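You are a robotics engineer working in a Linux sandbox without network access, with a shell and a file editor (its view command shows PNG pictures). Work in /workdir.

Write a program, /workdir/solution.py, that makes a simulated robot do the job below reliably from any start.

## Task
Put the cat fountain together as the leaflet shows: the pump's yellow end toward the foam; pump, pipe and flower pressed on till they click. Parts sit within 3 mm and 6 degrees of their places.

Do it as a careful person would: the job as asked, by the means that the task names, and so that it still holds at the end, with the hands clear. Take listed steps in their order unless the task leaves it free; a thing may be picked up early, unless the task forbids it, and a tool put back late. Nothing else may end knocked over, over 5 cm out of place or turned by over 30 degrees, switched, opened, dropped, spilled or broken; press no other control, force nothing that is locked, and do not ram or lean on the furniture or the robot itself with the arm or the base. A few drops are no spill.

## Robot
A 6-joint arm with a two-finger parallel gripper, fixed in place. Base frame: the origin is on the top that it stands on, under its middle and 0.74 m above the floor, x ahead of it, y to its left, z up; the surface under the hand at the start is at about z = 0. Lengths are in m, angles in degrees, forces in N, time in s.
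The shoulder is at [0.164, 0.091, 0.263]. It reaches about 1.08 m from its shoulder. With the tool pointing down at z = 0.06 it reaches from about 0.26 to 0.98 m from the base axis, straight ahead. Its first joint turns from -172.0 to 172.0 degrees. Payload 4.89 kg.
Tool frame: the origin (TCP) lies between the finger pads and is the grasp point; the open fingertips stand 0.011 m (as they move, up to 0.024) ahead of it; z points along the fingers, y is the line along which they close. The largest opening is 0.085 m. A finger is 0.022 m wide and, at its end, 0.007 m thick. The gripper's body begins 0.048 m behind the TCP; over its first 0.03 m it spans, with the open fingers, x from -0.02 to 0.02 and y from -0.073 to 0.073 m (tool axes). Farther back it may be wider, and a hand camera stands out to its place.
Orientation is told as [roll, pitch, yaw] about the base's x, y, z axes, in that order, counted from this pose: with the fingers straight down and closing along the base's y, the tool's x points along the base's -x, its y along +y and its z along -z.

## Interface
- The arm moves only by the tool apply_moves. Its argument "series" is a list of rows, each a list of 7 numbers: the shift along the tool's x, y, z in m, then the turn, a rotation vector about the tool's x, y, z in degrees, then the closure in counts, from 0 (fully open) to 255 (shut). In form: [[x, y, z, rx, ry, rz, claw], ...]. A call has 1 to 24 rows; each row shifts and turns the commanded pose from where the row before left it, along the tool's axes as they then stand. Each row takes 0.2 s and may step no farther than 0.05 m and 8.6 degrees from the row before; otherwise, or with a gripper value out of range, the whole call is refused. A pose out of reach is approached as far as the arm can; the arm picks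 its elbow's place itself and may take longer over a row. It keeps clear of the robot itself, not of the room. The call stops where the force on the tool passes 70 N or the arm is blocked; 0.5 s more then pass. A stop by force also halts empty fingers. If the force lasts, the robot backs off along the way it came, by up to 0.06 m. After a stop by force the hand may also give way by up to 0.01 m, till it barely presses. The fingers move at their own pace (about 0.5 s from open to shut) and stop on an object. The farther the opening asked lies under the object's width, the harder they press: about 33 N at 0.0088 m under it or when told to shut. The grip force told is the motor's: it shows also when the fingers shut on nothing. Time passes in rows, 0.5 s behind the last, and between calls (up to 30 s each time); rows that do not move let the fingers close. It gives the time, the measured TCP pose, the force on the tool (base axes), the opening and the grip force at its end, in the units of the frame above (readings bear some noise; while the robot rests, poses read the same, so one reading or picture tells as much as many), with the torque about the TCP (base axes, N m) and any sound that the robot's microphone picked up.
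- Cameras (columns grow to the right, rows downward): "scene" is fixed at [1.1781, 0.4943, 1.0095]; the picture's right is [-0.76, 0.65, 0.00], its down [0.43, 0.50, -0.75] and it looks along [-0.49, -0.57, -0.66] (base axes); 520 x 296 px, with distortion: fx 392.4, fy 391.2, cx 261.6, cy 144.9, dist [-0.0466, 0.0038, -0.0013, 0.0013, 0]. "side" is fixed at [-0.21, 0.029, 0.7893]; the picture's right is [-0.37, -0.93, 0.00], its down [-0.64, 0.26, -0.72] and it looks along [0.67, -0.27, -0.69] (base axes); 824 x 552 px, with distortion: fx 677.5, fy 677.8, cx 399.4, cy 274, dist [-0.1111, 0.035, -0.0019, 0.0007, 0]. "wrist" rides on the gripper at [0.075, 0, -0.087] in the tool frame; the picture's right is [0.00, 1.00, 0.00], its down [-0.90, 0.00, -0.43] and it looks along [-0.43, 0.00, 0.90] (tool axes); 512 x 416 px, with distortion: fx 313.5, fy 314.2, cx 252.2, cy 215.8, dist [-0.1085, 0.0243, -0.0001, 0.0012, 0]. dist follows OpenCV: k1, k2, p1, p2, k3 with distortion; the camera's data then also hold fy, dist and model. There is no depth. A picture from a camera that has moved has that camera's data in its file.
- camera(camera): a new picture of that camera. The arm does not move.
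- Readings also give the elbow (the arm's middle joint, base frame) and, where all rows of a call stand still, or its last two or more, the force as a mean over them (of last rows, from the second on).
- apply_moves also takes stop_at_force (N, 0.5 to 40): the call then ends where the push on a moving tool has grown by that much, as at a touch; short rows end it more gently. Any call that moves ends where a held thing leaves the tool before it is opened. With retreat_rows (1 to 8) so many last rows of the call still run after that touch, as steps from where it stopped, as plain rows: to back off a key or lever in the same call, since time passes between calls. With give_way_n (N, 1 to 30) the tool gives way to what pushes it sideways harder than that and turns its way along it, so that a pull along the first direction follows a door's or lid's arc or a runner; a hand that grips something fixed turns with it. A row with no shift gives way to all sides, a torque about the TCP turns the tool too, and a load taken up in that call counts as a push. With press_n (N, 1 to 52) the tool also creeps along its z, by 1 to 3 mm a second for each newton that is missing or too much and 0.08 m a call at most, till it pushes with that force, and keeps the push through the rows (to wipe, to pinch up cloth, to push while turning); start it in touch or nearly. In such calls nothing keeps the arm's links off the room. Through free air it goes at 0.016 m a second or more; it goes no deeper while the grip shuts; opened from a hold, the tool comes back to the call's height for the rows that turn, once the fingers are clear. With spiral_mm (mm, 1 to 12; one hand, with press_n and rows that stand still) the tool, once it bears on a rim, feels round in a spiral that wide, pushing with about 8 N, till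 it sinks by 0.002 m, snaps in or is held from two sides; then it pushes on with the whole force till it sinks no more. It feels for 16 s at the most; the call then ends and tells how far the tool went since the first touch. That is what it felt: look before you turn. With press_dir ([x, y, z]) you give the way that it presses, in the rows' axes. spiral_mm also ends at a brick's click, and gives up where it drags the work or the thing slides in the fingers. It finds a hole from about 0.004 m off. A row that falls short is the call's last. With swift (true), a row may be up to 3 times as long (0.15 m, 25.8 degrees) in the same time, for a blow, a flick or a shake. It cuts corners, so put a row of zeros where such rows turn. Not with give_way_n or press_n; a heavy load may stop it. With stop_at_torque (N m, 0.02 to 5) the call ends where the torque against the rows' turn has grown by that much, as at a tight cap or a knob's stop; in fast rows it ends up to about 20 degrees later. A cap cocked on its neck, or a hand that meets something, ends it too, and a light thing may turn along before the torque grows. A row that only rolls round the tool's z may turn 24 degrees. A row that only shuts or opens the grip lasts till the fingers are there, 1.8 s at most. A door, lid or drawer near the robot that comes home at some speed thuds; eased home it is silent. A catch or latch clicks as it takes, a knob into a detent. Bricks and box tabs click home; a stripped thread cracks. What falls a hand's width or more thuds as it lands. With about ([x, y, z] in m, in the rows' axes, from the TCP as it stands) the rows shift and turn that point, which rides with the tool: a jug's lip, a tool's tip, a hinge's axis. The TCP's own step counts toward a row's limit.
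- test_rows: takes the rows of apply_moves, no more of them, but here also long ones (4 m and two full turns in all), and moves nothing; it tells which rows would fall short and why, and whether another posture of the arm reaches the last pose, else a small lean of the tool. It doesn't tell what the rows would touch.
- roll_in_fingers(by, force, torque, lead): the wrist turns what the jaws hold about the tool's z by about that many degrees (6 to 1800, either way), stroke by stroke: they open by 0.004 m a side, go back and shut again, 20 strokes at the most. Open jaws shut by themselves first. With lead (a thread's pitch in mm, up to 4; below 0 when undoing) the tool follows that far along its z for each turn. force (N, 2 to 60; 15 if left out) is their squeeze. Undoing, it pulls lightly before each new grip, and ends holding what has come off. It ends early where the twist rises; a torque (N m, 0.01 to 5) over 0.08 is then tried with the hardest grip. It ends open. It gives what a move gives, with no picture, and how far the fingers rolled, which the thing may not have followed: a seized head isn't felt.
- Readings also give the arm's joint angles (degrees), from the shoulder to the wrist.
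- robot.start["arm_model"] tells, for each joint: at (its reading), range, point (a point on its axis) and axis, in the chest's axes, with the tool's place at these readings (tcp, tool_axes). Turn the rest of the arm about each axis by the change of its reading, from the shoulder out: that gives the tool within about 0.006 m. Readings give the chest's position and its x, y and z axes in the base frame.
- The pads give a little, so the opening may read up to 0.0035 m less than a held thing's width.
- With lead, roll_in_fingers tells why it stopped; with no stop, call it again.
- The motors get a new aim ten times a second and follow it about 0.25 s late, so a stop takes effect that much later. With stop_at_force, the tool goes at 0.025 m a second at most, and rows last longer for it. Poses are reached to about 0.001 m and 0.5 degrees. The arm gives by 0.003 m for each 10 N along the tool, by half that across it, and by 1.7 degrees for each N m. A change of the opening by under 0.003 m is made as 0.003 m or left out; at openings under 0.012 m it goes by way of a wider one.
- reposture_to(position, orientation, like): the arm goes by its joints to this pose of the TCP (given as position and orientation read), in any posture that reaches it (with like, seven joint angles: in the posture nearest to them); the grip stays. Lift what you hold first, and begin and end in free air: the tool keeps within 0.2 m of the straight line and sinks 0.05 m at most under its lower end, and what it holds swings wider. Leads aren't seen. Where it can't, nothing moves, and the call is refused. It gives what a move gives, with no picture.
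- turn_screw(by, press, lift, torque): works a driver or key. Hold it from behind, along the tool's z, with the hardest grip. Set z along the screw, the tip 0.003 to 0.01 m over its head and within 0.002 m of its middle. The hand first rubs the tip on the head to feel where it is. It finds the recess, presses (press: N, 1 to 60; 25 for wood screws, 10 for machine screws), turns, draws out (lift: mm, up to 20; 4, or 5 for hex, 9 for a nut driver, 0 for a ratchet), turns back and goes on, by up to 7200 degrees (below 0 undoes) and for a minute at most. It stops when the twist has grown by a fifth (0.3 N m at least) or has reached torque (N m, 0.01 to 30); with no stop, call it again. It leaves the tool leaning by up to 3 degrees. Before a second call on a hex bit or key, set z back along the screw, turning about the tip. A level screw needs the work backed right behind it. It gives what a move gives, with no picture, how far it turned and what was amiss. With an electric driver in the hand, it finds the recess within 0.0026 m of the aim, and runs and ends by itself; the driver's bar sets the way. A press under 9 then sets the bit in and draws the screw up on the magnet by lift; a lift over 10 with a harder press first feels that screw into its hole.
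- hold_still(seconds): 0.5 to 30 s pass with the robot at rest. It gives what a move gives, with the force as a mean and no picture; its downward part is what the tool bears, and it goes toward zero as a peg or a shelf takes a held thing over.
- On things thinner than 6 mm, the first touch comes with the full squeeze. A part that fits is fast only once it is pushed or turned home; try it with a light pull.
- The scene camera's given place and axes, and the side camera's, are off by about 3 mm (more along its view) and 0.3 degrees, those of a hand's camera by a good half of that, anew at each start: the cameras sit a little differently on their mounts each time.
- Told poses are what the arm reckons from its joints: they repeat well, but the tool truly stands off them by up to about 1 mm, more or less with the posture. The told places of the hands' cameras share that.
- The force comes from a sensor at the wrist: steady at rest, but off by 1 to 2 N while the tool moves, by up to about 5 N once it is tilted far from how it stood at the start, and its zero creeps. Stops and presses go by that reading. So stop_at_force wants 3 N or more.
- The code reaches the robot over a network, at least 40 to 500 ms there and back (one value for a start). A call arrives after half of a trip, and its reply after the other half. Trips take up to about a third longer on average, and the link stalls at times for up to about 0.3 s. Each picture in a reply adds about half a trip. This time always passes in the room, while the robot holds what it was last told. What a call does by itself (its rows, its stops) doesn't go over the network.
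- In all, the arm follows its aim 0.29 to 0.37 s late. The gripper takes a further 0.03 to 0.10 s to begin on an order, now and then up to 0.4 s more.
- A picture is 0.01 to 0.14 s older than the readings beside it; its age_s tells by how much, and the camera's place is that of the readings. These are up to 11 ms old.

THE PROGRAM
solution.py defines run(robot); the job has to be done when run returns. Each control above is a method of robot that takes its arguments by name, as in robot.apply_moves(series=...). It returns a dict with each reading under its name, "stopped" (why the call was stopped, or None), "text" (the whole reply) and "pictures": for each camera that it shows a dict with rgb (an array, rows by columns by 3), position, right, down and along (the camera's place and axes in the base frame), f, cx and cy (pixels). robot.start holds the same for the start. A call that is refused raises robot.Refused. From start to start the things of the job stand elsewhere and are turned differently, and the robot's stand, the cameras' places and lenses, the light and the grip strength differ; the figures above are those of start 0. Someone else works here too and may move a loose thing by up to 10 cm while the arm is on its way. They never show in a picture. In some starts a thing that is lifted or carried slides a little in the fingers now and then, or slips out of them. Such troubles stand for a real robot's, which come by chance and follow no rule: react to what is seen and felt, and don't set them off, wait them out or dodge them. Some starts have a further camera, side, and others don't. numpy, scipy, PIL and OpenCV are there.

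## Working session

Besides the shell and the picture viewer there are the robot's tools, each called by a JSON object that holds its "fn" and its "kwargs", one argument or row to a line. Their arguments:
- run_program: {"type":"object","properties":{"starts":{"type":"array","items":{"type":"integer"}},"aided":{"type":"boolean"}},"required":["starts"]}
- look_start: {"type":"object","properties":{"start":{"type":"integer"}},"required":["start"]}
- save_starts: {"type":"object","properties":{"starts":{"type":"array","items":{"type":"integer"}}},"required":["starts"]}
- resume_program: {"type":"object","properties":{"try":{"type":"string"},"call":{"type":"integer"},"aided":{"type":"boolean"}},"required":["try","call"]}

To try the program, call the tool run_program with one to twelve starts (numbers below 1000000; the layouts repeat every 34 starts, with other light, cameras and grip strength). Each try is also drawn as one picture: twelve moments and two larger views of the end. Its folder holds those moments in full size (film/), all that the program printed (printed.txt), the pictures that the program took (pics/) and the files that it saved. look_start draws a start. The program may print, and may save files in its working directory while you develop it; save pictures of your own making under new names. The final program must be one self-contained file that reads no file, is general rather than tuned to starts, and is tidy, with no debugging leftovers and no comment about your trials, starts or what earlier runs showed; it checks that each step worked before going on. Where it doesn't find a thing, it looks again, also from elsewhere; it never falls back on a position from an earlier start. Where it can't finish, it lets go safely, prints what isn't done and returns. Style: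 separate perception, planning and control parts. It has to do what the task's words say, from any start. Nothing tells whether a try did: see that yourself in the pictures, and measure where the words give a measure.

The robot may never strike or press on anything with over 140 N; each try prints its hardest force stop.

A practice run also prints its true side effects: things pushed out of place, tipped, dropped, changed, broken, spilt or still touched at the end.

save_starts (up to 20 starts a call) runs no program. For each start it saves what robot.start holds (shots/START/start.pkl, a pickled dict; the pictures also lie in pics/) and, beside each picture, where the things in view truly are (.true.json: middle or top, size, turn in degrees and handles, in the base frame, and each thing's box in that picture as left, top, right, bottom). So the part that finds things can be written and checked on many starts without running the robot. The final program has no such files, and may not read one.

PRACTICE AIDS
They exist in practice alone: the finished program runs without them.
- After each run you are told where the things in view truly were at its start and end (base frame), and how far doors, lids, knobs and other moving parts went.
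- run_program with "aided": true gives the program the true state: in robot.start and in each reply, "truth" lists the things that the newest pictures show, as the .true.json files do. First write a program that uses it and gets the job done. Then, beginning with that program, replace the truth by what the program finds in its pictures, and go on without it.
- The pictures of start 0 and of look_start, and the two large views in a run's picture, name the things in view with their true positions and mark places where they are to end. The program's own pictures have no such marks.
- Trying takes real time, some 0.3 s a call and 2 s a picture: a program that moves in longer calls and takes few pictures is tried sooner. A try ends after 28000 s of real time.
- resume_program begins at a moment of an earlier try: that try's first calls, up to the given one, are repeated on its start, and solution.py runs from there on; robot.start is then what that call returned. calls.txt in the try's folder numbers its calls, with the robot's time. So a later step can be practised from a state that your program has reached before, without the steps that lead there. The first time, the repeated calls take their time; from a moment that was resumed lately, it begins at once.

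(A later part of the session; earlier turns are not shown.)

```bash
cd /workdir/dev; ls; wc -l src/*; cat src/a0a_head.py src/a0b_hand.py src/a1_shapes.py
```

```text
a.png
b.png
ba.py
ba2.py
brief.sh
build.py
c.png
common.py
crop.py
d.png
devhooks.py
exl.py
explore_lib.py
kin.py
lay.py
layouts.txt
leaflets.pkl
lib.py
m2.py
proto_models.py
rect.py
selfcol.py
sheet0.png
sheet1.png
sheet2.png
show.sh
slides.py
src
src_v1
t_col.py
t_dbg.py
t_find.py
t_held.py
t_hue.py
t_leaf.py
t_plan.py
t_pole.py
t_self.py
t_stand.py
vis.py
vw.py
  137 src/a0a_head.py
   38 src/a0b_hand.py
  120 src/a1_shapes.py
  187 src/a2_parts.py
  178 src/a3_fit.py
  130 src/a4a_find.py
  201 src/a4b_eye.py
  167 src/a5_plan.py
  194 src/a6_tasks.py
   72 src/a7_arm.py
  132 src/a8_scout.py
  278 src/a9_job.py
 1834 total
"""Puts the cat fountain together in the order of its leaflet.

Pump, foam, riser pipe, filter holder, two carbon filters, dish and flower go into
the bowl one after the other. Each part is found by fitting its edge model to the
hand camera's pictures, is measured again in the fingers, is fed in under force
control, and is checked in its place before the next one is fetched.

Sections: geometry, part models, perception, planning, control.
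Lengths are in metres, angles in degrees, and poses are 4 x 4 matrices.
"""
import itertools
import re
from collections import namedtuple
from dataclasses import dataclass, field
from functools import cached_property

import cv2
import numpy as np
from scipy import ndimage, spatial
from scipy.sparse import csgraph
from scipy.spatial.transform import Rotation

# ======================================================================================
# Geometry
# ======================================================================================

X, Y, Z = np.eye(3)


def pose(rotation=None, position=(0.0, 0.0, 0.0)):
    matrix = np.eye(4)
    if rotation is not None:
        matrix[:3, :3] = rotation
    matrix[:3, 3] = position
    return matrix


def shift(x=0.0, y=0.0, z=0.0):
    return pose(position=(x, y, z))


def turn(axis, degrees):
    return pose(cv2.Rodrigues(np.radians(degrees) * np.asarray(axis, float))[0])


def nudge(step):
    """Pose from a shift (three lengths) and a rotation vector (three angles)."""
    return pose(cv2.Rodrigues(np.radians(np.asarray(step[3:6], float)))[0], step[:3])


def flat_pose(x, y, yaw, z=0.0):
    return shift(x, y, z) @ turn(Z, yaw)


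def inverse(matrix):
    return pose(matrix[:3, :3].T, -matrix[:3, :3].T @ matrix[:3, 3])


def moved(matrix, points):
    return np.asarray(points, float) @ matrix[:3, :3].T + matrix[:3, 3]


def unit(vectors):
    return vectors / np.maximum(np.linalg.norm(vectors, axis=-1, keepdims=True), 1e-12)


def wrap(angle, period=360.0):
    return (angle + period / 2) % period - period / 2


def heading(vector):
    return np.degrees(np.arctan2(vector[1], vector[0]))


def angle_between(a, b):
    return np.degrees(np.arccos(np.clip(unit(a) @ unit(b), -1.0, 1.0)))


def levelled(matrix):
    """The nearest pose that stands flat on the table."""
    return flat_pose(*matrix[:2, 3], heading(matrix[:2, 0]))


def rotation_vector(matrix):
    return np.degrees(Rotation.from_matrix(matrix[:3, :3]).as_rotvec())


def distance(a, b):
    return float(np.linalg.norm(a[:3, 3] - b[:3, 3]))


def raised(matrix, height):
    return shift(z=height) @ matrix


def between(a, b, share):
    step = inverse(a) @ b
    return a @ nudge(share * np.r_[step[:3, 3], rotation_vector(step)])


def turn_between(a, b):
    return float(np.linalg.norm(rotation_vector(inverse(a) @ b)))


class Solid:
    """A convex body: the points p with normals @ p <= offsets."""

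    def __init__(self, normals, offsets):
        self.normals, self.offsets = normals, offsets

    @classmethod
    def box(cls, low, high):
        return cls(np.vstack([np.eye(3), -np.eye(3)]), np.r_[np.maximum(low, high), -np.minimum(low, high)])

    @classmethod
    def drum(cls, radius, bottom, top, sides=16):
        angles = np.arange(sides) * 2 * np.pi / sides
        normals = np.vstack([np.c_[np.cos(angles), np.sin(angles), 0 * angles], Z, -Z])
        return cls(normals, np.r_[np.full(sides, radius), top, -bottom])

    def at(self, matrix, grown=0.0):
        normals = self.normals @ matrix[:3, :3].T
        return Solid(normals, self.offsets + normals @ matrix[:3, 3] + grown)

    def gaps(self, points):
        """How far each point lies outside (never more than its true distance)."""
        return (points @ self.normals.T - self.offsets).max(axis=-1)

    def hides(self, points):
        """Whether the body lies between the origin and each point."""
        rate = points @ self.normals.T
        share = self.offsets / np.where(np.abs(rate) < 1e-12, 1e-12, rate)
        enters = np.where(rate < 0, share, 0.0).max(axis=1)
        leaves = np.where(rate >= 0, share, 1.0).min(axis=1)
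        return np.maximum(enters, 0.0) < np.minimum(leaves, 1.0)


# ======================================================================================
# Hand model
# ======================================================================================

WIDEST = 0.0853
PAD = 0.011
POINTING_DOWN = pose(np.diag([-1.0, 1.0, -1.0]))
CAMERA_MOUNT = shift(0.075, 0.0, -0.0878) @ turn(Y, -25.5) @ turn(Z, 90)


def tip_reach(opening):
    """How far the fingertips stand ahead of the tool's origin; they swing on an arc."""
    return np.sqrt(0.0571 ** 2 - (0.0376 - (0.085 - opening) / 2) ** 2) - 0.032


def hand_balls(opening):
    """The hand as rows of x, y, z and radius in the tool's frame."""
    inner, tip = opening / 2, tip_reach(opening)
    outline = np.array([(0.02, 0.007, -0.06), (PAD, inner, tip - 0.0375), (PAD, inner, tip), (PAD, inner + 0.007, tip),
                        (0.0135, inner + 0.013, tip - 0.02), (0.0135, inner + 0.018, tip - 0.0375),
                        (0.0195, inner + 0.032, tip - 0.051), (0.02, 0.07, -0.075)])
    rail = np.vstack([np.linspace(a, b, 2 + int(np.linalg.norm(b - a) / 0.008)) for a, b in zip(outline, outline[1:])])
    fingers = np.vstack([rail * (x, y, 1) for x in (-1, 0, 1) for y in (-1, 1)])
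    palm = [(0, 0, -0.068, 0.02), (0, 0, -0.1, 0.041), (0, 0, -0.13, 0.041), (0, 0, -0.16, 0.041)]
    camera = [(0.079, 0, -0.097, 0.03), (0.05, 0, -0.125, 0.025)]
    return np.vstack([np.c_[fingers, np.zeros(len(fingers))], palm, camera])


def hand_solids(opening):
    """What the hand hides from its own camera, in the tool's frame."""
    inner, tip = opening / 2, tip_reach(opening)
    solids = [Solid.box((-0.04, -0.04, -0.2), (0.021, 0.04, -0.047))]
    for side in (-1, 1):
        solids.append(Solid.box((-0.0125, side * (inner - 0.0003), tip - 0.04), (0.0125, side * (inner + 0.014), tip + 0.001)))
        solids.append(Solid.box((-0.02, side * (inner - 0.002), -0.08), (0.02, side * (inner + 0.033), tip - 0.036)))
    return solids


# ======================================================================================
# Part models
# ======================================================================================

DARKER, EITHER, LIGHTER = -1.0, 0.0, 1.0
TEAL, BLUE, YELLOW, GREEN, DARK, PALE, BARE = range(7)


def rounded_rectangle(x0, x1, y0, y1, radius=0.0):
    """Corner points, anticlockwise."""
    corners = ((x1, y1, -1, -1), (x0, y1, 1, -1), (x0, y0, 1, 1), (x1, y0, -1, 1))
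    points = []
    for quarter, (x, y, sx, sy) in enumerate(corners):
        for angle in np.radians(90 * quarter + np.linspace(0, 90, 4 if radius else 1)):
            points.append((x + radius * (sx + np.cos(angle)), y + radius * (sy + np.sin(angle))))
    return np.array(points)


def circle(radius, count=28):
    angles = np.arange(count) * 2 * np.pi / count
    return np.reshape(radius, (-1, 1)) / np.cos(np.pi / count) * np.c_[np.cos(angles), np.sin(angles)]


class Shape:
    """The edges and colours that a thing shows in a picture, and the solids that it fills.

    An edge sample is directed and has the thing on its left. It shows while its left
    face is turned to the camera and its right face away (a zero normal sets no
    condition). A rounded edge shows one radius farther to the right.
    """

    def __init__(self, spacing=0.002):
        self.spacing = spacing
        self.samples = np.zeros((0, 15))
        self.solids = []
        self.spots = {}

    def edge(self, start, end, left=(0, 0, 0), right=(0, 0, 0), radius=0.0, tone=EITHER, weight=1.0):
        if not weight:
            return
        start, end = np.asarray(start, float), np.asarray(end, float)
        length = np.linalg.norm(end - start)
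        count = max(1, round(length / self.spacing))
        points = start + np.outer((np.arange(count) + 0.5) / count, end - start)
        weight *= min(1.0, length / self.spacing)
        common = np.r_[unit(end - start), left, right, radius, tone, weight]
        self.samples = np.vstack([self.samples, np.c_[points, np.tile(common, (count, 1))]])

    def mark(self, outline, z, **look):
        """An outline on a face that looks up."""
        for a, b in zip(outline, np.roll(outline, -1, axis=0)):
            self.edge((*a, z), (*b, z), left=Z, **look)

    def prism(self, outline, bottom, top, foot=0.5, **look):
        """The silhouette of an upright prism; foot weighs its lower edge, often in shadow."""
        sides = unit(np.roll(outline, -1, axis=0) - outline)
        normals = np.c_[sides[:, 1], -sides[:, 0], np.zeros(len(sides))]
        low = dict(look, weight=foot * look.get("weight", 1.0))
        for a, b, normal, before in zip(outline, np.roll(outline, -1, axis=0), normals,
                                        np.roll(normals, 1, axis=0)):
            self.edge((*a, top), (*b, top), Z, normal, **look)
            self.edge((*b, top), (*a, top), normal, Z, **look)
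            self.edge((*a, bottom), (*b, bottom), normal, -Z, **low)
            self.edge((*b, bottom), (*a, bottom), -Z, normal, **low)
            if top - bottom > 0.004:
                self.edge((*a, bottom), (*a, top), before, normal, **look)
                self.edge((*a, top), (*a, bottom), normal, before, **look)

    def block(self, low, high, radius, crease=0.0, **look):
        """A box with rounded edges; crease weighs those between its top and the sides that show."""
        (x0, y0, z0), (x1, y1, z1) = np.add(low, radius), np.subtract(high, radius)
        self.prism(rounded_rectangle(x0, x1, y0, y1), z0, z1, radius=radius, **look)
        out = 0.7 * radius
        corners = rounded_rectangle(x0 - out, x1 + out, y0 - out, y1 + out)
        for a, b in zip(corners, np.roll(corners, -1, axis=0)):
            inward = np.cross(Z, unit(np.r_[b - a, 0.0]))
            self.edge((*a, z1 + out), (*b, z1 + out), Z, unit(inward + 0.2 * Z), weight=crease)
        self.solids.append(Solid.box(low, high))

    def cylinder(self, radius, bottom, top, ends=(1.0, 1.0), crease=0.0, **look):
        """A cylinder about z; ends weighs its lower and upper rims, and crease their near halves."""
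        self.edge((0, 0, bottom), (0, 0, top), radius=radius, **look)
        self.edge((0, 0, top), (0, 0, bottom), radius=radius, **look)
        rim = circle(radius)
        for a, b in zip(rim, np.roll(rim, -1, axis=0)):
            normal = unit(np.r_[a + b, 0.0])
            for z, end, weight in ((bottom, -Z, ends[0]), (top, Z, ends[1])):
                rim_look = dict(look, weight=weight * look.get("weight", 1.0))
                first, second = ((*a, z), (*b, z)) if end[2] > 0 else ((*b, z), (*a, z))
                self.edge(first, second, end, normal, **rim_look)
                self.edge(second, first, normal, end, **rim_look)
                self.edge(first, second, end, -normal, weight=weight * crease)
        self.solids.append(Solid.drum(radius, bottom, top))

    def slots(self, middle, half_length, half_width, count, z):
        """Two rows of dark slots, a centimetre apart, on both sides of the middle."""
        for x, y in itertools.product((-middle, middle), (np.arange(count) - count // 2) * 0.01):
            self.mark(rounded_rectangle(x - half_length, x + half_length, y - half_width, y + half_width),
                      z, tone=DARKER, weight=0.6)

    def paint(self, colour, xs, ys, zs):
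        points = np.array(list(itertools.product(xs, ys, zs)))
        self.spots[colour] = np.vstack([self.spots.get(colour, points[:0]), points])

    def visible(self, place, blockers=()):
        """The samples that show with the shape at this place in the camera's frame."""
        samples = self.samples
        towards = unit(inverse(place)[:3, 3] - samples[:, :3])
        left, right = samples[:, 6:9], samples[:, 9:12]
        shows = (((left * towards).sum(axis=1) > 0) | ~left.any(axis=1)) & ((right * towards).sum(axis=1) <= 0)
        outward = np.cross(samples[:, 3:6], towards)
        shows &= np.linalg.norm(outward, axis=1) > 0.2
        points = samples[:, :3] + samples[:, 12:13] * unit(outward)
        seen = moved(place, points)
        shows &= seen[:, 2] > 0.02
        for solid in [own.at(place, -0.0015) for own in self.solids] + list(blockers):
            shows[shows] = ~solid.hides(seen[shows])
        return np.flatnonzero(shows), points[shows]
```

```bash
cd /workdir/dev; cat src/a2_parts.py src/a3_fit.py
```

```text
# A way to hold a part: the tool's pose in the part's frame, the part's width there,
# and how much less it is liked than the best way.
Hold = namedtuple("Hold", "tool width cost")


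def pinches(x, y, lowest, width, yaws, cost=0.0, rest=np.eye(4), leans=range(-45, 46, 5)):
    """Holds on a part in a rest pose, with the pads no lower than the given height.

    The jaws close along y turned by each yaw, and the hand leans about that line.
    """
    holds = []
    for yaw, lean in itertools.product(yaws, leans):
        height = lowest + PAD * (abs(np.cos(np.radians(lean))) + abs(np.sin(np.radians(lean))))
        tool = flat_pose(x, y, yaw, height) @ turn(Y, lean) @ POINTING_DOWN @ shift(z=PAD - tip_reach(width))
        holds.append(Hold(inverse(rest) @ tool, width, cost))
    return holds


@dataclass(eq=False)
class Kind:
    """A kind of part. Its frame lies in the middle of its underside."""
    name: str
    shape: Shape
    period: float                                # the turn about z after which it is the same
    holds: list = field(default_factory=list)
    rests: list = field(default_factory=lambda: [np.eye(4)])
    entry: float = 0.0                           # height over its seat at which it can first touch
    fair_cost: float = 1.3                       # a dearer hold is worth a stopover
    knob: float = 0.0                            # height at which a part that clicks is pressed on
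    soft: bool = False
    plain: float = 0.36                          # the score from which it counts as seen

    @cached_property
    def radius(self):
        return np.linalg.norm(self.shape.samples[:, :2], axis=1).max()


def make_bowl():
    shape = Shape(0.003)
    shape.prism(rounded_rectangle(-0.0982, 0.0982, -0.0731, 0.0731, 0.0085), 0.004, 0.068, foot=0.3, radius=0.002)
    shape.prism(rounded_rectangle(-0.0985, 0.0985, -0.0725, 0.0725, 0.0085)[::-1], 0.067, 0.068,
                foot=0.0, radius=0.002, weight=0.3)
    shape.spacing = 0.002
    shape.prism(rounded_rectangle(-0.0273, 0.052, -0.0215, 0.0215), 0.006, 0.0139)
    shape.mark(rounded_rectangle(-0.0247, 0.0247, -0.0187, 0.0187), 0.0139)
    shape.mark(rounded_rectangle(0.0297, 0.0491, -0.0187, 0.0187), 0.0139)
    shape.solids.append(Solid.box((-0.1, -0.075, 0.0), (0.1, 0.075, 0.006)))
    for side in (-1, 1):
        shape.solids.append(Solid.box((-0.1, side * 0.071, 0.0), (0.1, side * 0.075, 0.07)))
        shape.solids.append(Solid.box((side * 0.096, -0.075, 0.0), (side * 0.1, 0.075, 0.07)))
        shape.solids.append(Solid.box((-0.0273, side * 0.019, 0.0), (0.052, side * 0.0215, 0.014)))
    shape.paint(TEAL, (-0.07, -0.04, 0.07), (-0.04, 0.04), [0.006])
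    shape.paint(TEAL, (-0.07, 0.0, 0.07), (-0.073, 0.073), [0.068])
    return Kind("bowl", shape, 360)


def make_pump():
    shape = Shape(0.0015)
    shape.block((-0.024, -0.018, 0.0), (0.0145, 0.018, 0.032), 0.0023, tone=DARKER)
    shape.block((0.0145, -0.018, 0.0), (0.024, 0.018, 0.032), 0.002)
    shape.cylinder(0.0055, 0.032, 0.04, ends=(0, 1), weight=0.4)
    shape.paint(DARK, (-0.018, -0.006, 0.008), (-0.012, 0.012), [0.032])
    shape.paint(YELLOW, [0.0195], (-0.011, 0.0, 0.011), [0.032])
    holds = pinches(0, 0, 0.013, 0.036, (0, 180)) + pinches(0, 0, 0.013, 0.048, (90, 270), cost=0.3)
    return Kind("pump", shape, 360, holds, entry=0.008, knob=0.04, plain=0.3)


def foam_shape(thickness=0.018, width=0.036):
    shape = Shape(0.0015)
    shape.block((-thickness / 2, -width / 2, 0.0), (thickness / 2, width / 2, 0.028), 0.0018, crease=0.6)
    shape.paint(BLUE, (-0.005, 0.005), (-0.012, 0.0, 0.012), [0.028])
    return shape


def make_foam():
    holds = pinches(0, 0, 0.013, 0.036, (0, 180)) + pinches(0, 0, 0.013, 0.018, (90, 270), cost=0.3)
    return Kind("foam", foam_shape(), 180, holds, entry=0.008, soft=True, plain=0.3)


def make_pipe():
    shape = Shape(0.0015)
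    shape.cylinder(0.012, 0.0, 0.009, crease=0.6)
    shape.cylinder(0.009, 0.009, 0.066, ends=(0, 1), crease=0.6)
    shape.cylinder(0.005, 0.066, 0.0745, ends=(0, 1))
    shape.paint(PALE, [-0.005], (-0.004, 0.004), (0.005, 0.02, 0.035, 0.05, 0.06))
    shape.paint(BARE, [0.0], (-0.018, 0.018), (0.005, 0.025, 0.045, 0.065))
    shape.paint(BARE, [0.0], [0.0], (-0.014, 0.088))
    lying = shift(z=0.0106) @ turn(Y, 92.6) @ shift(z=-0.0375)
    across = pinches(0.012, 0, 0.0025, 0.018, (0, 180), rest=lying, leans=range(-60, 61, 5))
    rolled = pinches(0.012, 0, 0.006, 0.018, (0, 180), rest=lying)
    holds = (across + pinches(0, 0, 0.04, 0.018, range(0, 360, 30), leans=range(-45, 46, 15))
             + [Hold(turn(Z, roll) @ hold.tool, hold.width, 1.0) for hold in rolled for roll in (-14, -7, 7, 14)])
    return Kind("pipe", shape, 15, holds, [lying, np.eye(4)], entry=0.008, fair_cost=3.6, knob=0.0745, plain=0.27)


def make_holder():
    shape = Shape(0.003)
    shape.prism(rounded_rectangle(-0.094, 0.094, -0.069, 0.069, 0.006), 0.0, 0.004, tone=LIGHTER)
    shape.solids.append(Solid.box((-0.094, -0.069, 0.0), (0.094, 0.069, 0.004)))
    shape.slots(0.055, 0.014, 0.0014, 9, 0.004)
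    for middle, wall in itertools.product((-0.055, 0.055), (0.0, 0.0023)):
        x, y = 0.0221 + wall, 0.0512 + wall
        shape.mark(rounded_rectangle(middle - x, middle + x, -y, y), 0.0085, weight=0.3)
    shape.mark(circle(0.0099), 0.03, tone=DARKER)
    shape.cylinder(0.0158, 0.004, 0.03, ends=(0, 1), weight=0.3)
    shape.paint(PALE, (-0.085, -0.025, 0.025, 0.085), (-0.06, 0.06), [0.004])
    holds = pinches(0, 0, 0.0125, 0.032, (90, 270)) + pinches(0, 0, 0.0125, 0.032, range(0, 360, 15), cost=1.0)
    return Kind("holder", shape, 180, holds, entry=0.064, plain=0.45)


def make_filter():
    shape = Shape(0.003)
    shape.prism(rounded_rectangle(-0.02, 0.02, -0.049, 0.049, 0.003), 0.001, 0.015, radius=0.001)
    shape.solids.append(Solid.box((-0.021, -0.05, 0.0), (0.021, 0.05, 0.016)))
    shape.mark(rounded_rectangle(-0.017, 0.017, -0.046, 0.046), 0.016, tone=DARKER)
    shape.paint(DARK, (-0.01, 0.01), (-0.036, 0.0, 0.036), [0.016])
    shape.paint(GREEN, (-0.019, 0.019), (-0.04, -0.015, 0.015, 0.04), [0.016])
    holds = [hold for y in (-0.03, 0.0, 0.03) for hold in pinches(0, y, 0.0065, 0.042, (90, 270))]
    return Kind("filter", shape, 180, holds, entry=0.018)


def make_dish():
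    shape = Shape(0.003)
    shape.prism(rounded_rectangle(-0.0986, 0.0986, -0.0736, 0.0736), 0.005, 0.0165, weight=0.5)
    shape.solids.append(Solid.box((-0.1, -0.075, 0.003), (0.1, 0.075, 0.0095)))
    shape.slots(0.069, 0.009, 0.0012, 7, 0.0095)
    shape.mark(circle(0.017), 0.034, tone=DARKER)
    shape.cylinder(0.022, 0.0095, 0.034, ends=(0, 1), weight=0.3)
    shape.paint(PALE, (-0.08, -0.04, 0.04, 0.08), (-0.05, 0.05), [0.0095])
    holds = pinches(0, 0, 0.014, 0.044, (90, 270)) + pinches(0, 0, 0.014, 0.044, range(0, 360, 15), cost=1.0)
    return Kind("dish", shape, 180, holds, entry=0.049, plain=0.38)


def make_flower():
    shape = Shape(0.0015)
    waves = 6 * np.arange(60) * 2 * np.pi / 60
    petals = circle(0.0234 - 0.0025 * np.cos(waves) + 0.0002 * np.cos(2 * waves), 60)
    shape.prism(petals, 0.0118, 0.0175, foot=1.0, radius=0.0018, tone=LIGHTER)
    shape.solids += [Solid.drum(0.0225, 0.01, 0.0193), Solid.drum(0.01, 0.0, 0.01)]
    shape.cylinder(0.0108, 0.021, 0.027, tone=DARKER)
    shape.paint(YELLOW, (-0.004, 0.004), (-0.004, 0.004), [0.027])
    shape.paint(PALE, (-0.016, 0.016), (-0.009, 0.009), [0.0193])
    shape.paint(PALE, [0.0], (-0.019, 0.019), [0.0193])
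    return Kind("flower", shape, 60, pinches(0, 0, 0.007, 0.054, range(0, 360, 30)), entry=0.009, knob=0.027, plain=0.3)


def make_leaflet():
    """The leaflet leans on its own stand, just in front of a wall."""
    shape = Shape(0.008)
    corners = [(-0.21, -0.095, 0.0), (0.21, -0.095, 0.0), (0.21, 0.055, 0.265), (-0.21, 0.055, 0.265)]
    face = unit(np.array([0.0, -0.265, 0.15]))
    for a, b in zip(corners, np.roll(corners, -1, axis=0)):
        shape.edge(a, b, left=face, tone=LIGHTER)
    body = Solid.box((-0.21, -0.095, 0.0), (0.21, 0.1, 0.265))
    shape.solids.append(Solid(np.vstack([body.normals, face]), np.r_[body.offsets, face @ corners[0]]))
    return Kind("leaflet", shape, 360)


BOWL, PUMP, FOAM, PIPE = make_bowl(), make_pump(), make_foam(), make_pipe()
HOLDER, FILTER, DISH, FLOWER = make_holder(), make_filter(), make_dish(), make_flower()
LEAFLET = make_leaflet()

# The leaflet's steps: each part, its seat in the bowl's frame, and the earlier step that takes it.
Step = namedtuple("Step", "name kind seat base")
STEPS = (
    Step("pump", PUMP, shift(0.0, 0.0, 0.006), None),
    Step("foam", FOAM, shift(0.0394, 0.0, 0.006), None),
    Step("pipe", PIPE, shift(0.0, 0.0, 0.038), "pump"),
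    Step("filter holder", HOLDER, shift(0.0, 0.0, 0.048), "pipe"),
    Step("first filter", FILTER, shift(0.055, 0.0, 0.052), "filter holder"),
    Step("second filter", FILTER, shift(-0.055, 0.0, 0.052), "filter holder"),
    Step("dish", DISH, shift(0.0, 0.0, 0.064), None),
    Step("flower", FLOWER, shift(0.0, 0.0, 0.104), "pipe"),
)


@dataclass(eq=False)
class Thing:
    """A thing in the room, where it was last seen."""
    kind: Kind
    pose: np.ndarray
    clicked: bool = False

    def solids(self):
        return [solid.at(self.pose) for solid in self.kind.shape.solids]


# ======================================================================================
# Perception: pictures and edge fitting
# ======================================================================================

def ramp(values, start, end):
    return np.clip((values - start) / (end - start), 0.0, 1.0)


def surroundings(channel):
    """The median over a wide patch round each pixel."""
    coarse = ndimage.median_filter(channel[4::8, 4::8], 13, mode="reflect")
    return cv2.resize(coarse, channel.shape[::-1])


def colour_maps(rgb):
    """How well each pixel fits each colour, judged against the beige of the table."""
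    logs = np.log(rgb + 6)
    red, blue, light = logs[..., 0] - logs[..., 1], logs[..., 2] - logs[..., 1], logs[..., 1]
    table = (red > 0) & (red < 0.22) & (blue > -0.42) & (blue < -0.11) & (light > 3.8)
    usual = [np.median(channel[table]) for channel in (red, blue, light)] if table.mean() > 0.05 else (0.09, -0.24, 5.0)
    red, blue, light = red - usual[0], blue - usual[1], light - usual[2]
    red_around, blue_around = surroundings(red), surroundings(blue)
    return [ramp(red, -0.14, -0.3) * ramp(blue, 0.5, 0.38),
            ramp(blue, 0.28, 0.42) * ramp(red, -0.1, -0.2),
            ramp(blue, -0.1, -0.3) * ramp(red, 0.3, 0.18),
            ramp(red, -0.03, -0.1) * ramp(blue, 0.2, 0.1) * ramp(red, -0.4, -0.3),
            ramp(light, -0.2, -0.6) * ramp(red, -0.4, -0.25),
            ramp(blue, 0.03, 0.1) * ramp(red, -0.3, -0.2) * ramp(light, -1.5, -1.0),
            ramp(np.hypot(red - red_around, blue - blue_around), 0.12, 0.06)
            * ramp(np.hypot(red_around, 0.5 * blue_around), 0.16, 0.11)]


def vivid(rgb):
    """The picture with its hues made stronger, so that grey stands out on beige."""
    logs = np.log(cv2.GaussianBlur(rgb, (0, 0), 0.7) + 20)
    return rgb + 200 * (logs - logs.mean(axis=2, keepdims=True))


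class View:
    """A picture and its camera. The hand camera's also knows where the hand was."""

    def __init__(self, picture, tool=None, opening=None):
        axes = np.column_stack([picture["right"], picture["down"], picture["along"]])
        self.told = pose(Rotation.from_matrix(axes).as_matrix(), picture["position"])
        self.camera = self.told
        self.tool, self.opening = tool, opening
        self.focal = np.array([picture["f"], picture.get("fy", picture["f"])])
        self.centre = np.array([picture["cx"], picture["cy"]])
        self.lens = np.array(picture.get("dist", np.zeros(5)), float)
        self.rgb = np.asarray(picture["rgb"], np.float32)
        self.size = np.array(self.rgb.shape[1::-1])
        self.vivid = vivid(self.rgb)
        smooth = cv2.GaussianBlur(self.vivid, (0, 0), 0.8)
        self.slopes = [cv2.Sobel(smooth, cv2.CV_32F, dx, 1 - dx, scale=0.125) for dx in (1, 0)]
        steepness = np.sqrt((self.slopes[0] ** 2 + self.slopes[1] ** 2).mean(axis=2))
        self.grain = max(0.4, float(np.percentile(steepness, 40)))

    @cached_property
    def colours(self):
        return colour_maps(cv2.GaussianBlur(self.rgb, (0, 0), 0.7))

    def blockers(self, solids=()):
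        """These solids of the room, and the hand if the camera rides on it, in the camera's frame."""
        to_camera = inverse(self.camera)
        hand = [] if self.tool is None else [solid.at(self.tool) for solid in hand_solids(self.opening)]
        return [solid.at(to_camera) for solid in hand + list(solids)]

    def pixels(self, points):
        """Where points given in the camera's frame show."""
        flat = np.clip(points[..., :2] / np.maximum(points[..., 2:], 1e-6), -1.5, 1.5)
        x, y = flat[..., 0], flat[..., 1]
        k1, k2, p1, p2, k3 = self.lens
        r2 = x * x + y * y
        gain = 1 + r2 * (k1 + r2 * (k2 + r2 * k3))
        bent = np.stack([x * gain + 2 * p1 * x * y + p2 * (r2 + 2 * x * x),
                         y * gain + p1 * (r2 + 2 * y * y) + 2 * p2 * x * y], axis=-1)
        return self.centre + self.focal * bent

    def project(self, points):
        return self.pixels(moved(inverse(self.camera), points))

    def contains(self, pixels, margin=2):
        return ((pixels >= margin) & (pixels <= self.size - 1 - margin)).all(axis=-1)


def lookup(image, pixels):
    return cv2.remap(image, pixels.astype(np.float32), None, cv2.INTER_LINEAR, borderMode=cv2.BORDER_REPLICATE)


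# A shape in a view: place(x) is its pose in the camera's frame for the unknowns x,
# and the blockers are solids in that frame which may stand in the way.
Sight = namedtuple("Sight", "view shape place blockers")
Fit = namedtuple("Fit", "x score count")


class EdgeScan:
    """Edge strength across every visible sample, and how the unknowns would move it."""

    STEP = 0.5

    def __init__(self, sights, x, sigma, reach):
        self.offsets = np.arange(-reach, reach + 0.01, self.STEP)
        scans = [self._scan(sight, x, sigma) for sight in sights]
        self.strength, self.slope, self.weight = (np.concatenate(column) for column in zip(*scans))
        before, middle, after = self.strength[:, :-2], self.strength[:, 1:-1], self.strength[:, 2:]
        self.peaks = np.where((middle > before) & (middle >= after), middle, 0.0)
        bend = np.minimum(before - 2 * middle + after, -1e-9)
        self.peak_at = self.offsets[1:-1] + self.STEP * np.clip(0.5 * (before - after) / bend, -0.5, 0.5)

    def _scan(self, sight, x, sigma):
        view, place = sight.view, sight.place(x)
        index, points = sight.shape.visible(place, sight.blockers)
        pixels = view.pixels(moved(place, points))
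        inside = view.contains(pixels)
        samples, points, pixels = sight.shape.samples[index[inside]], points[inside], pixels[inside]
        if not len(points):
            return np.zeros((0, len(self.offsets))), np.zeros((0, len(x))), np.zeros(0)
        along = unit(view.pixels(moved(place, points + 1e-4 * samples[:, 3:6])) - pixels)
        across = np.c_[-along[:, 1], along[:, 0]]
        slope = np.column_stack([
            ((view.pixels(moved(sight.place(x + 0.01 * step), points)) - pixels) * across).sum(axis=1) / 0.01
            for step in np.diag(sigma)])
        line = pixels[:, None] + self.offsets[None, :, None] * across[:, None]
        gx, gy = (sum(lookup(image, line + side * along[:, None]) for side in (-1.0, 0.0, 1.0)) / 3
                  for image in view.slopes)
        normal = gx * across[:, :1, None] + gy * across[:, 1:, None]
        tangent = gx * along[:, :1, None] + gy * along[:, 1:, None]
        steep = np.sqrt(np.maximum(0.0, (normal ** 2 - 2 * tangent ** 2).mean(axis=2)))
        steep[normal.sum(axis=2) * samples[:, 13:14] > 0] *= 0.25
        steep = np.maximum(0.0, steep - view.grain)
        return steep / (steep + 2.0 + 2 * view.grain), slope, samples[:, 14]

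    def guesses(self, start, keep=6):
        """The best of many trial steps (in units of sigma), spread over the prior."""
        trials = start + np.random.default_rng(0).uniform(-2, 2, (2500, len(start)))
        some = np.linspace(0, len(self.weight) - 1, min(400, len(self.weight))).astype(int)
        width = self.offsets[-1] / 8 / self.STEP
        broad = ndimage.gaussian_filter1d(ndimage.maximum_filter1d(self.strength[some], int(width) + 1), width / 2)
        at = np.rint((trials @ self.slope[some].T - self.offsets[0]) / self.STEP).astype(int)
        within = (at >= 0) & (at < len(self.offsets))
        scores = (broad[np.arange(len(some)), np.clip(at, 0, len(self.offsets) - 1)] * within) @ self.weight[some]
        return trials[np.argsort(-scores)[:keep]]

    def _match(self, step, width):
        miss = self.peak_at - (self.slope @ step)[:, None]
        merit = self.peaks * np.exp(-0.5 * (miss / width) ** 2)
        rows, best = np.arange(len(merit)), merit.argmax(axis=1)
        return miss[rows, best], merit[rows, best] * self.weight

    def settle(self, step, prior, widths, slack):
        """Robust least squares from a first step; gives the step and its score."""
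        for width in widths:
            miss, merit = self._match(step, width * slack)
            merit = 0.3 * merit / slack ** 2
            stiffness = self.slope.T @ (self.slope * merit[:, None]) + np.eye(len(step))
            step = step + np.linalg.solve(stiffness, self.slope.T @ (merit * miss) + prior - step)
        return step, self._match(step, 0.8 * slack)[1].sum() / self.weight.sum()


def fit_edges(sights, sigma, reach=16.0, slack=1.0):
    """The unknowns x, expected within sigma of zero, that best lay the shapes on the pictures.

    Edges are sought up to reach pixels away, and may miss the shapes by about slack pixels.
    """
    sigma, x = np.asarray(sigma, float), np.zeros(len(sigma))
    for stage, span in enumerate((reach, 5.0 * slack, 3.0 * slack)):
        scan = EdgeScan(sights, x, sigma, span)
        if len(scan.weight) < 12:
            return Fit(0 * x, 0.0, 0)
        prior, steps, widths = -x / sigma, [0 * x], (1.5, 1.0, 0.8, 0.7, 0.7)
        if stage == 0 and reach > 5 * slack:
            steps, widths = steps + list(scan.guesses(prior)), (3.0, 2.5, 2.0) + widths
        results = [scan.settle(step, prior, widths, slack) for step in steps]
        step, score = max(results, key=lambda result: result[1] - 0.002 * ((result[0] - prior) ** 2).sum())
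        x = x + step * sigma
    return Fit(x, score, len(scan.weight))
```

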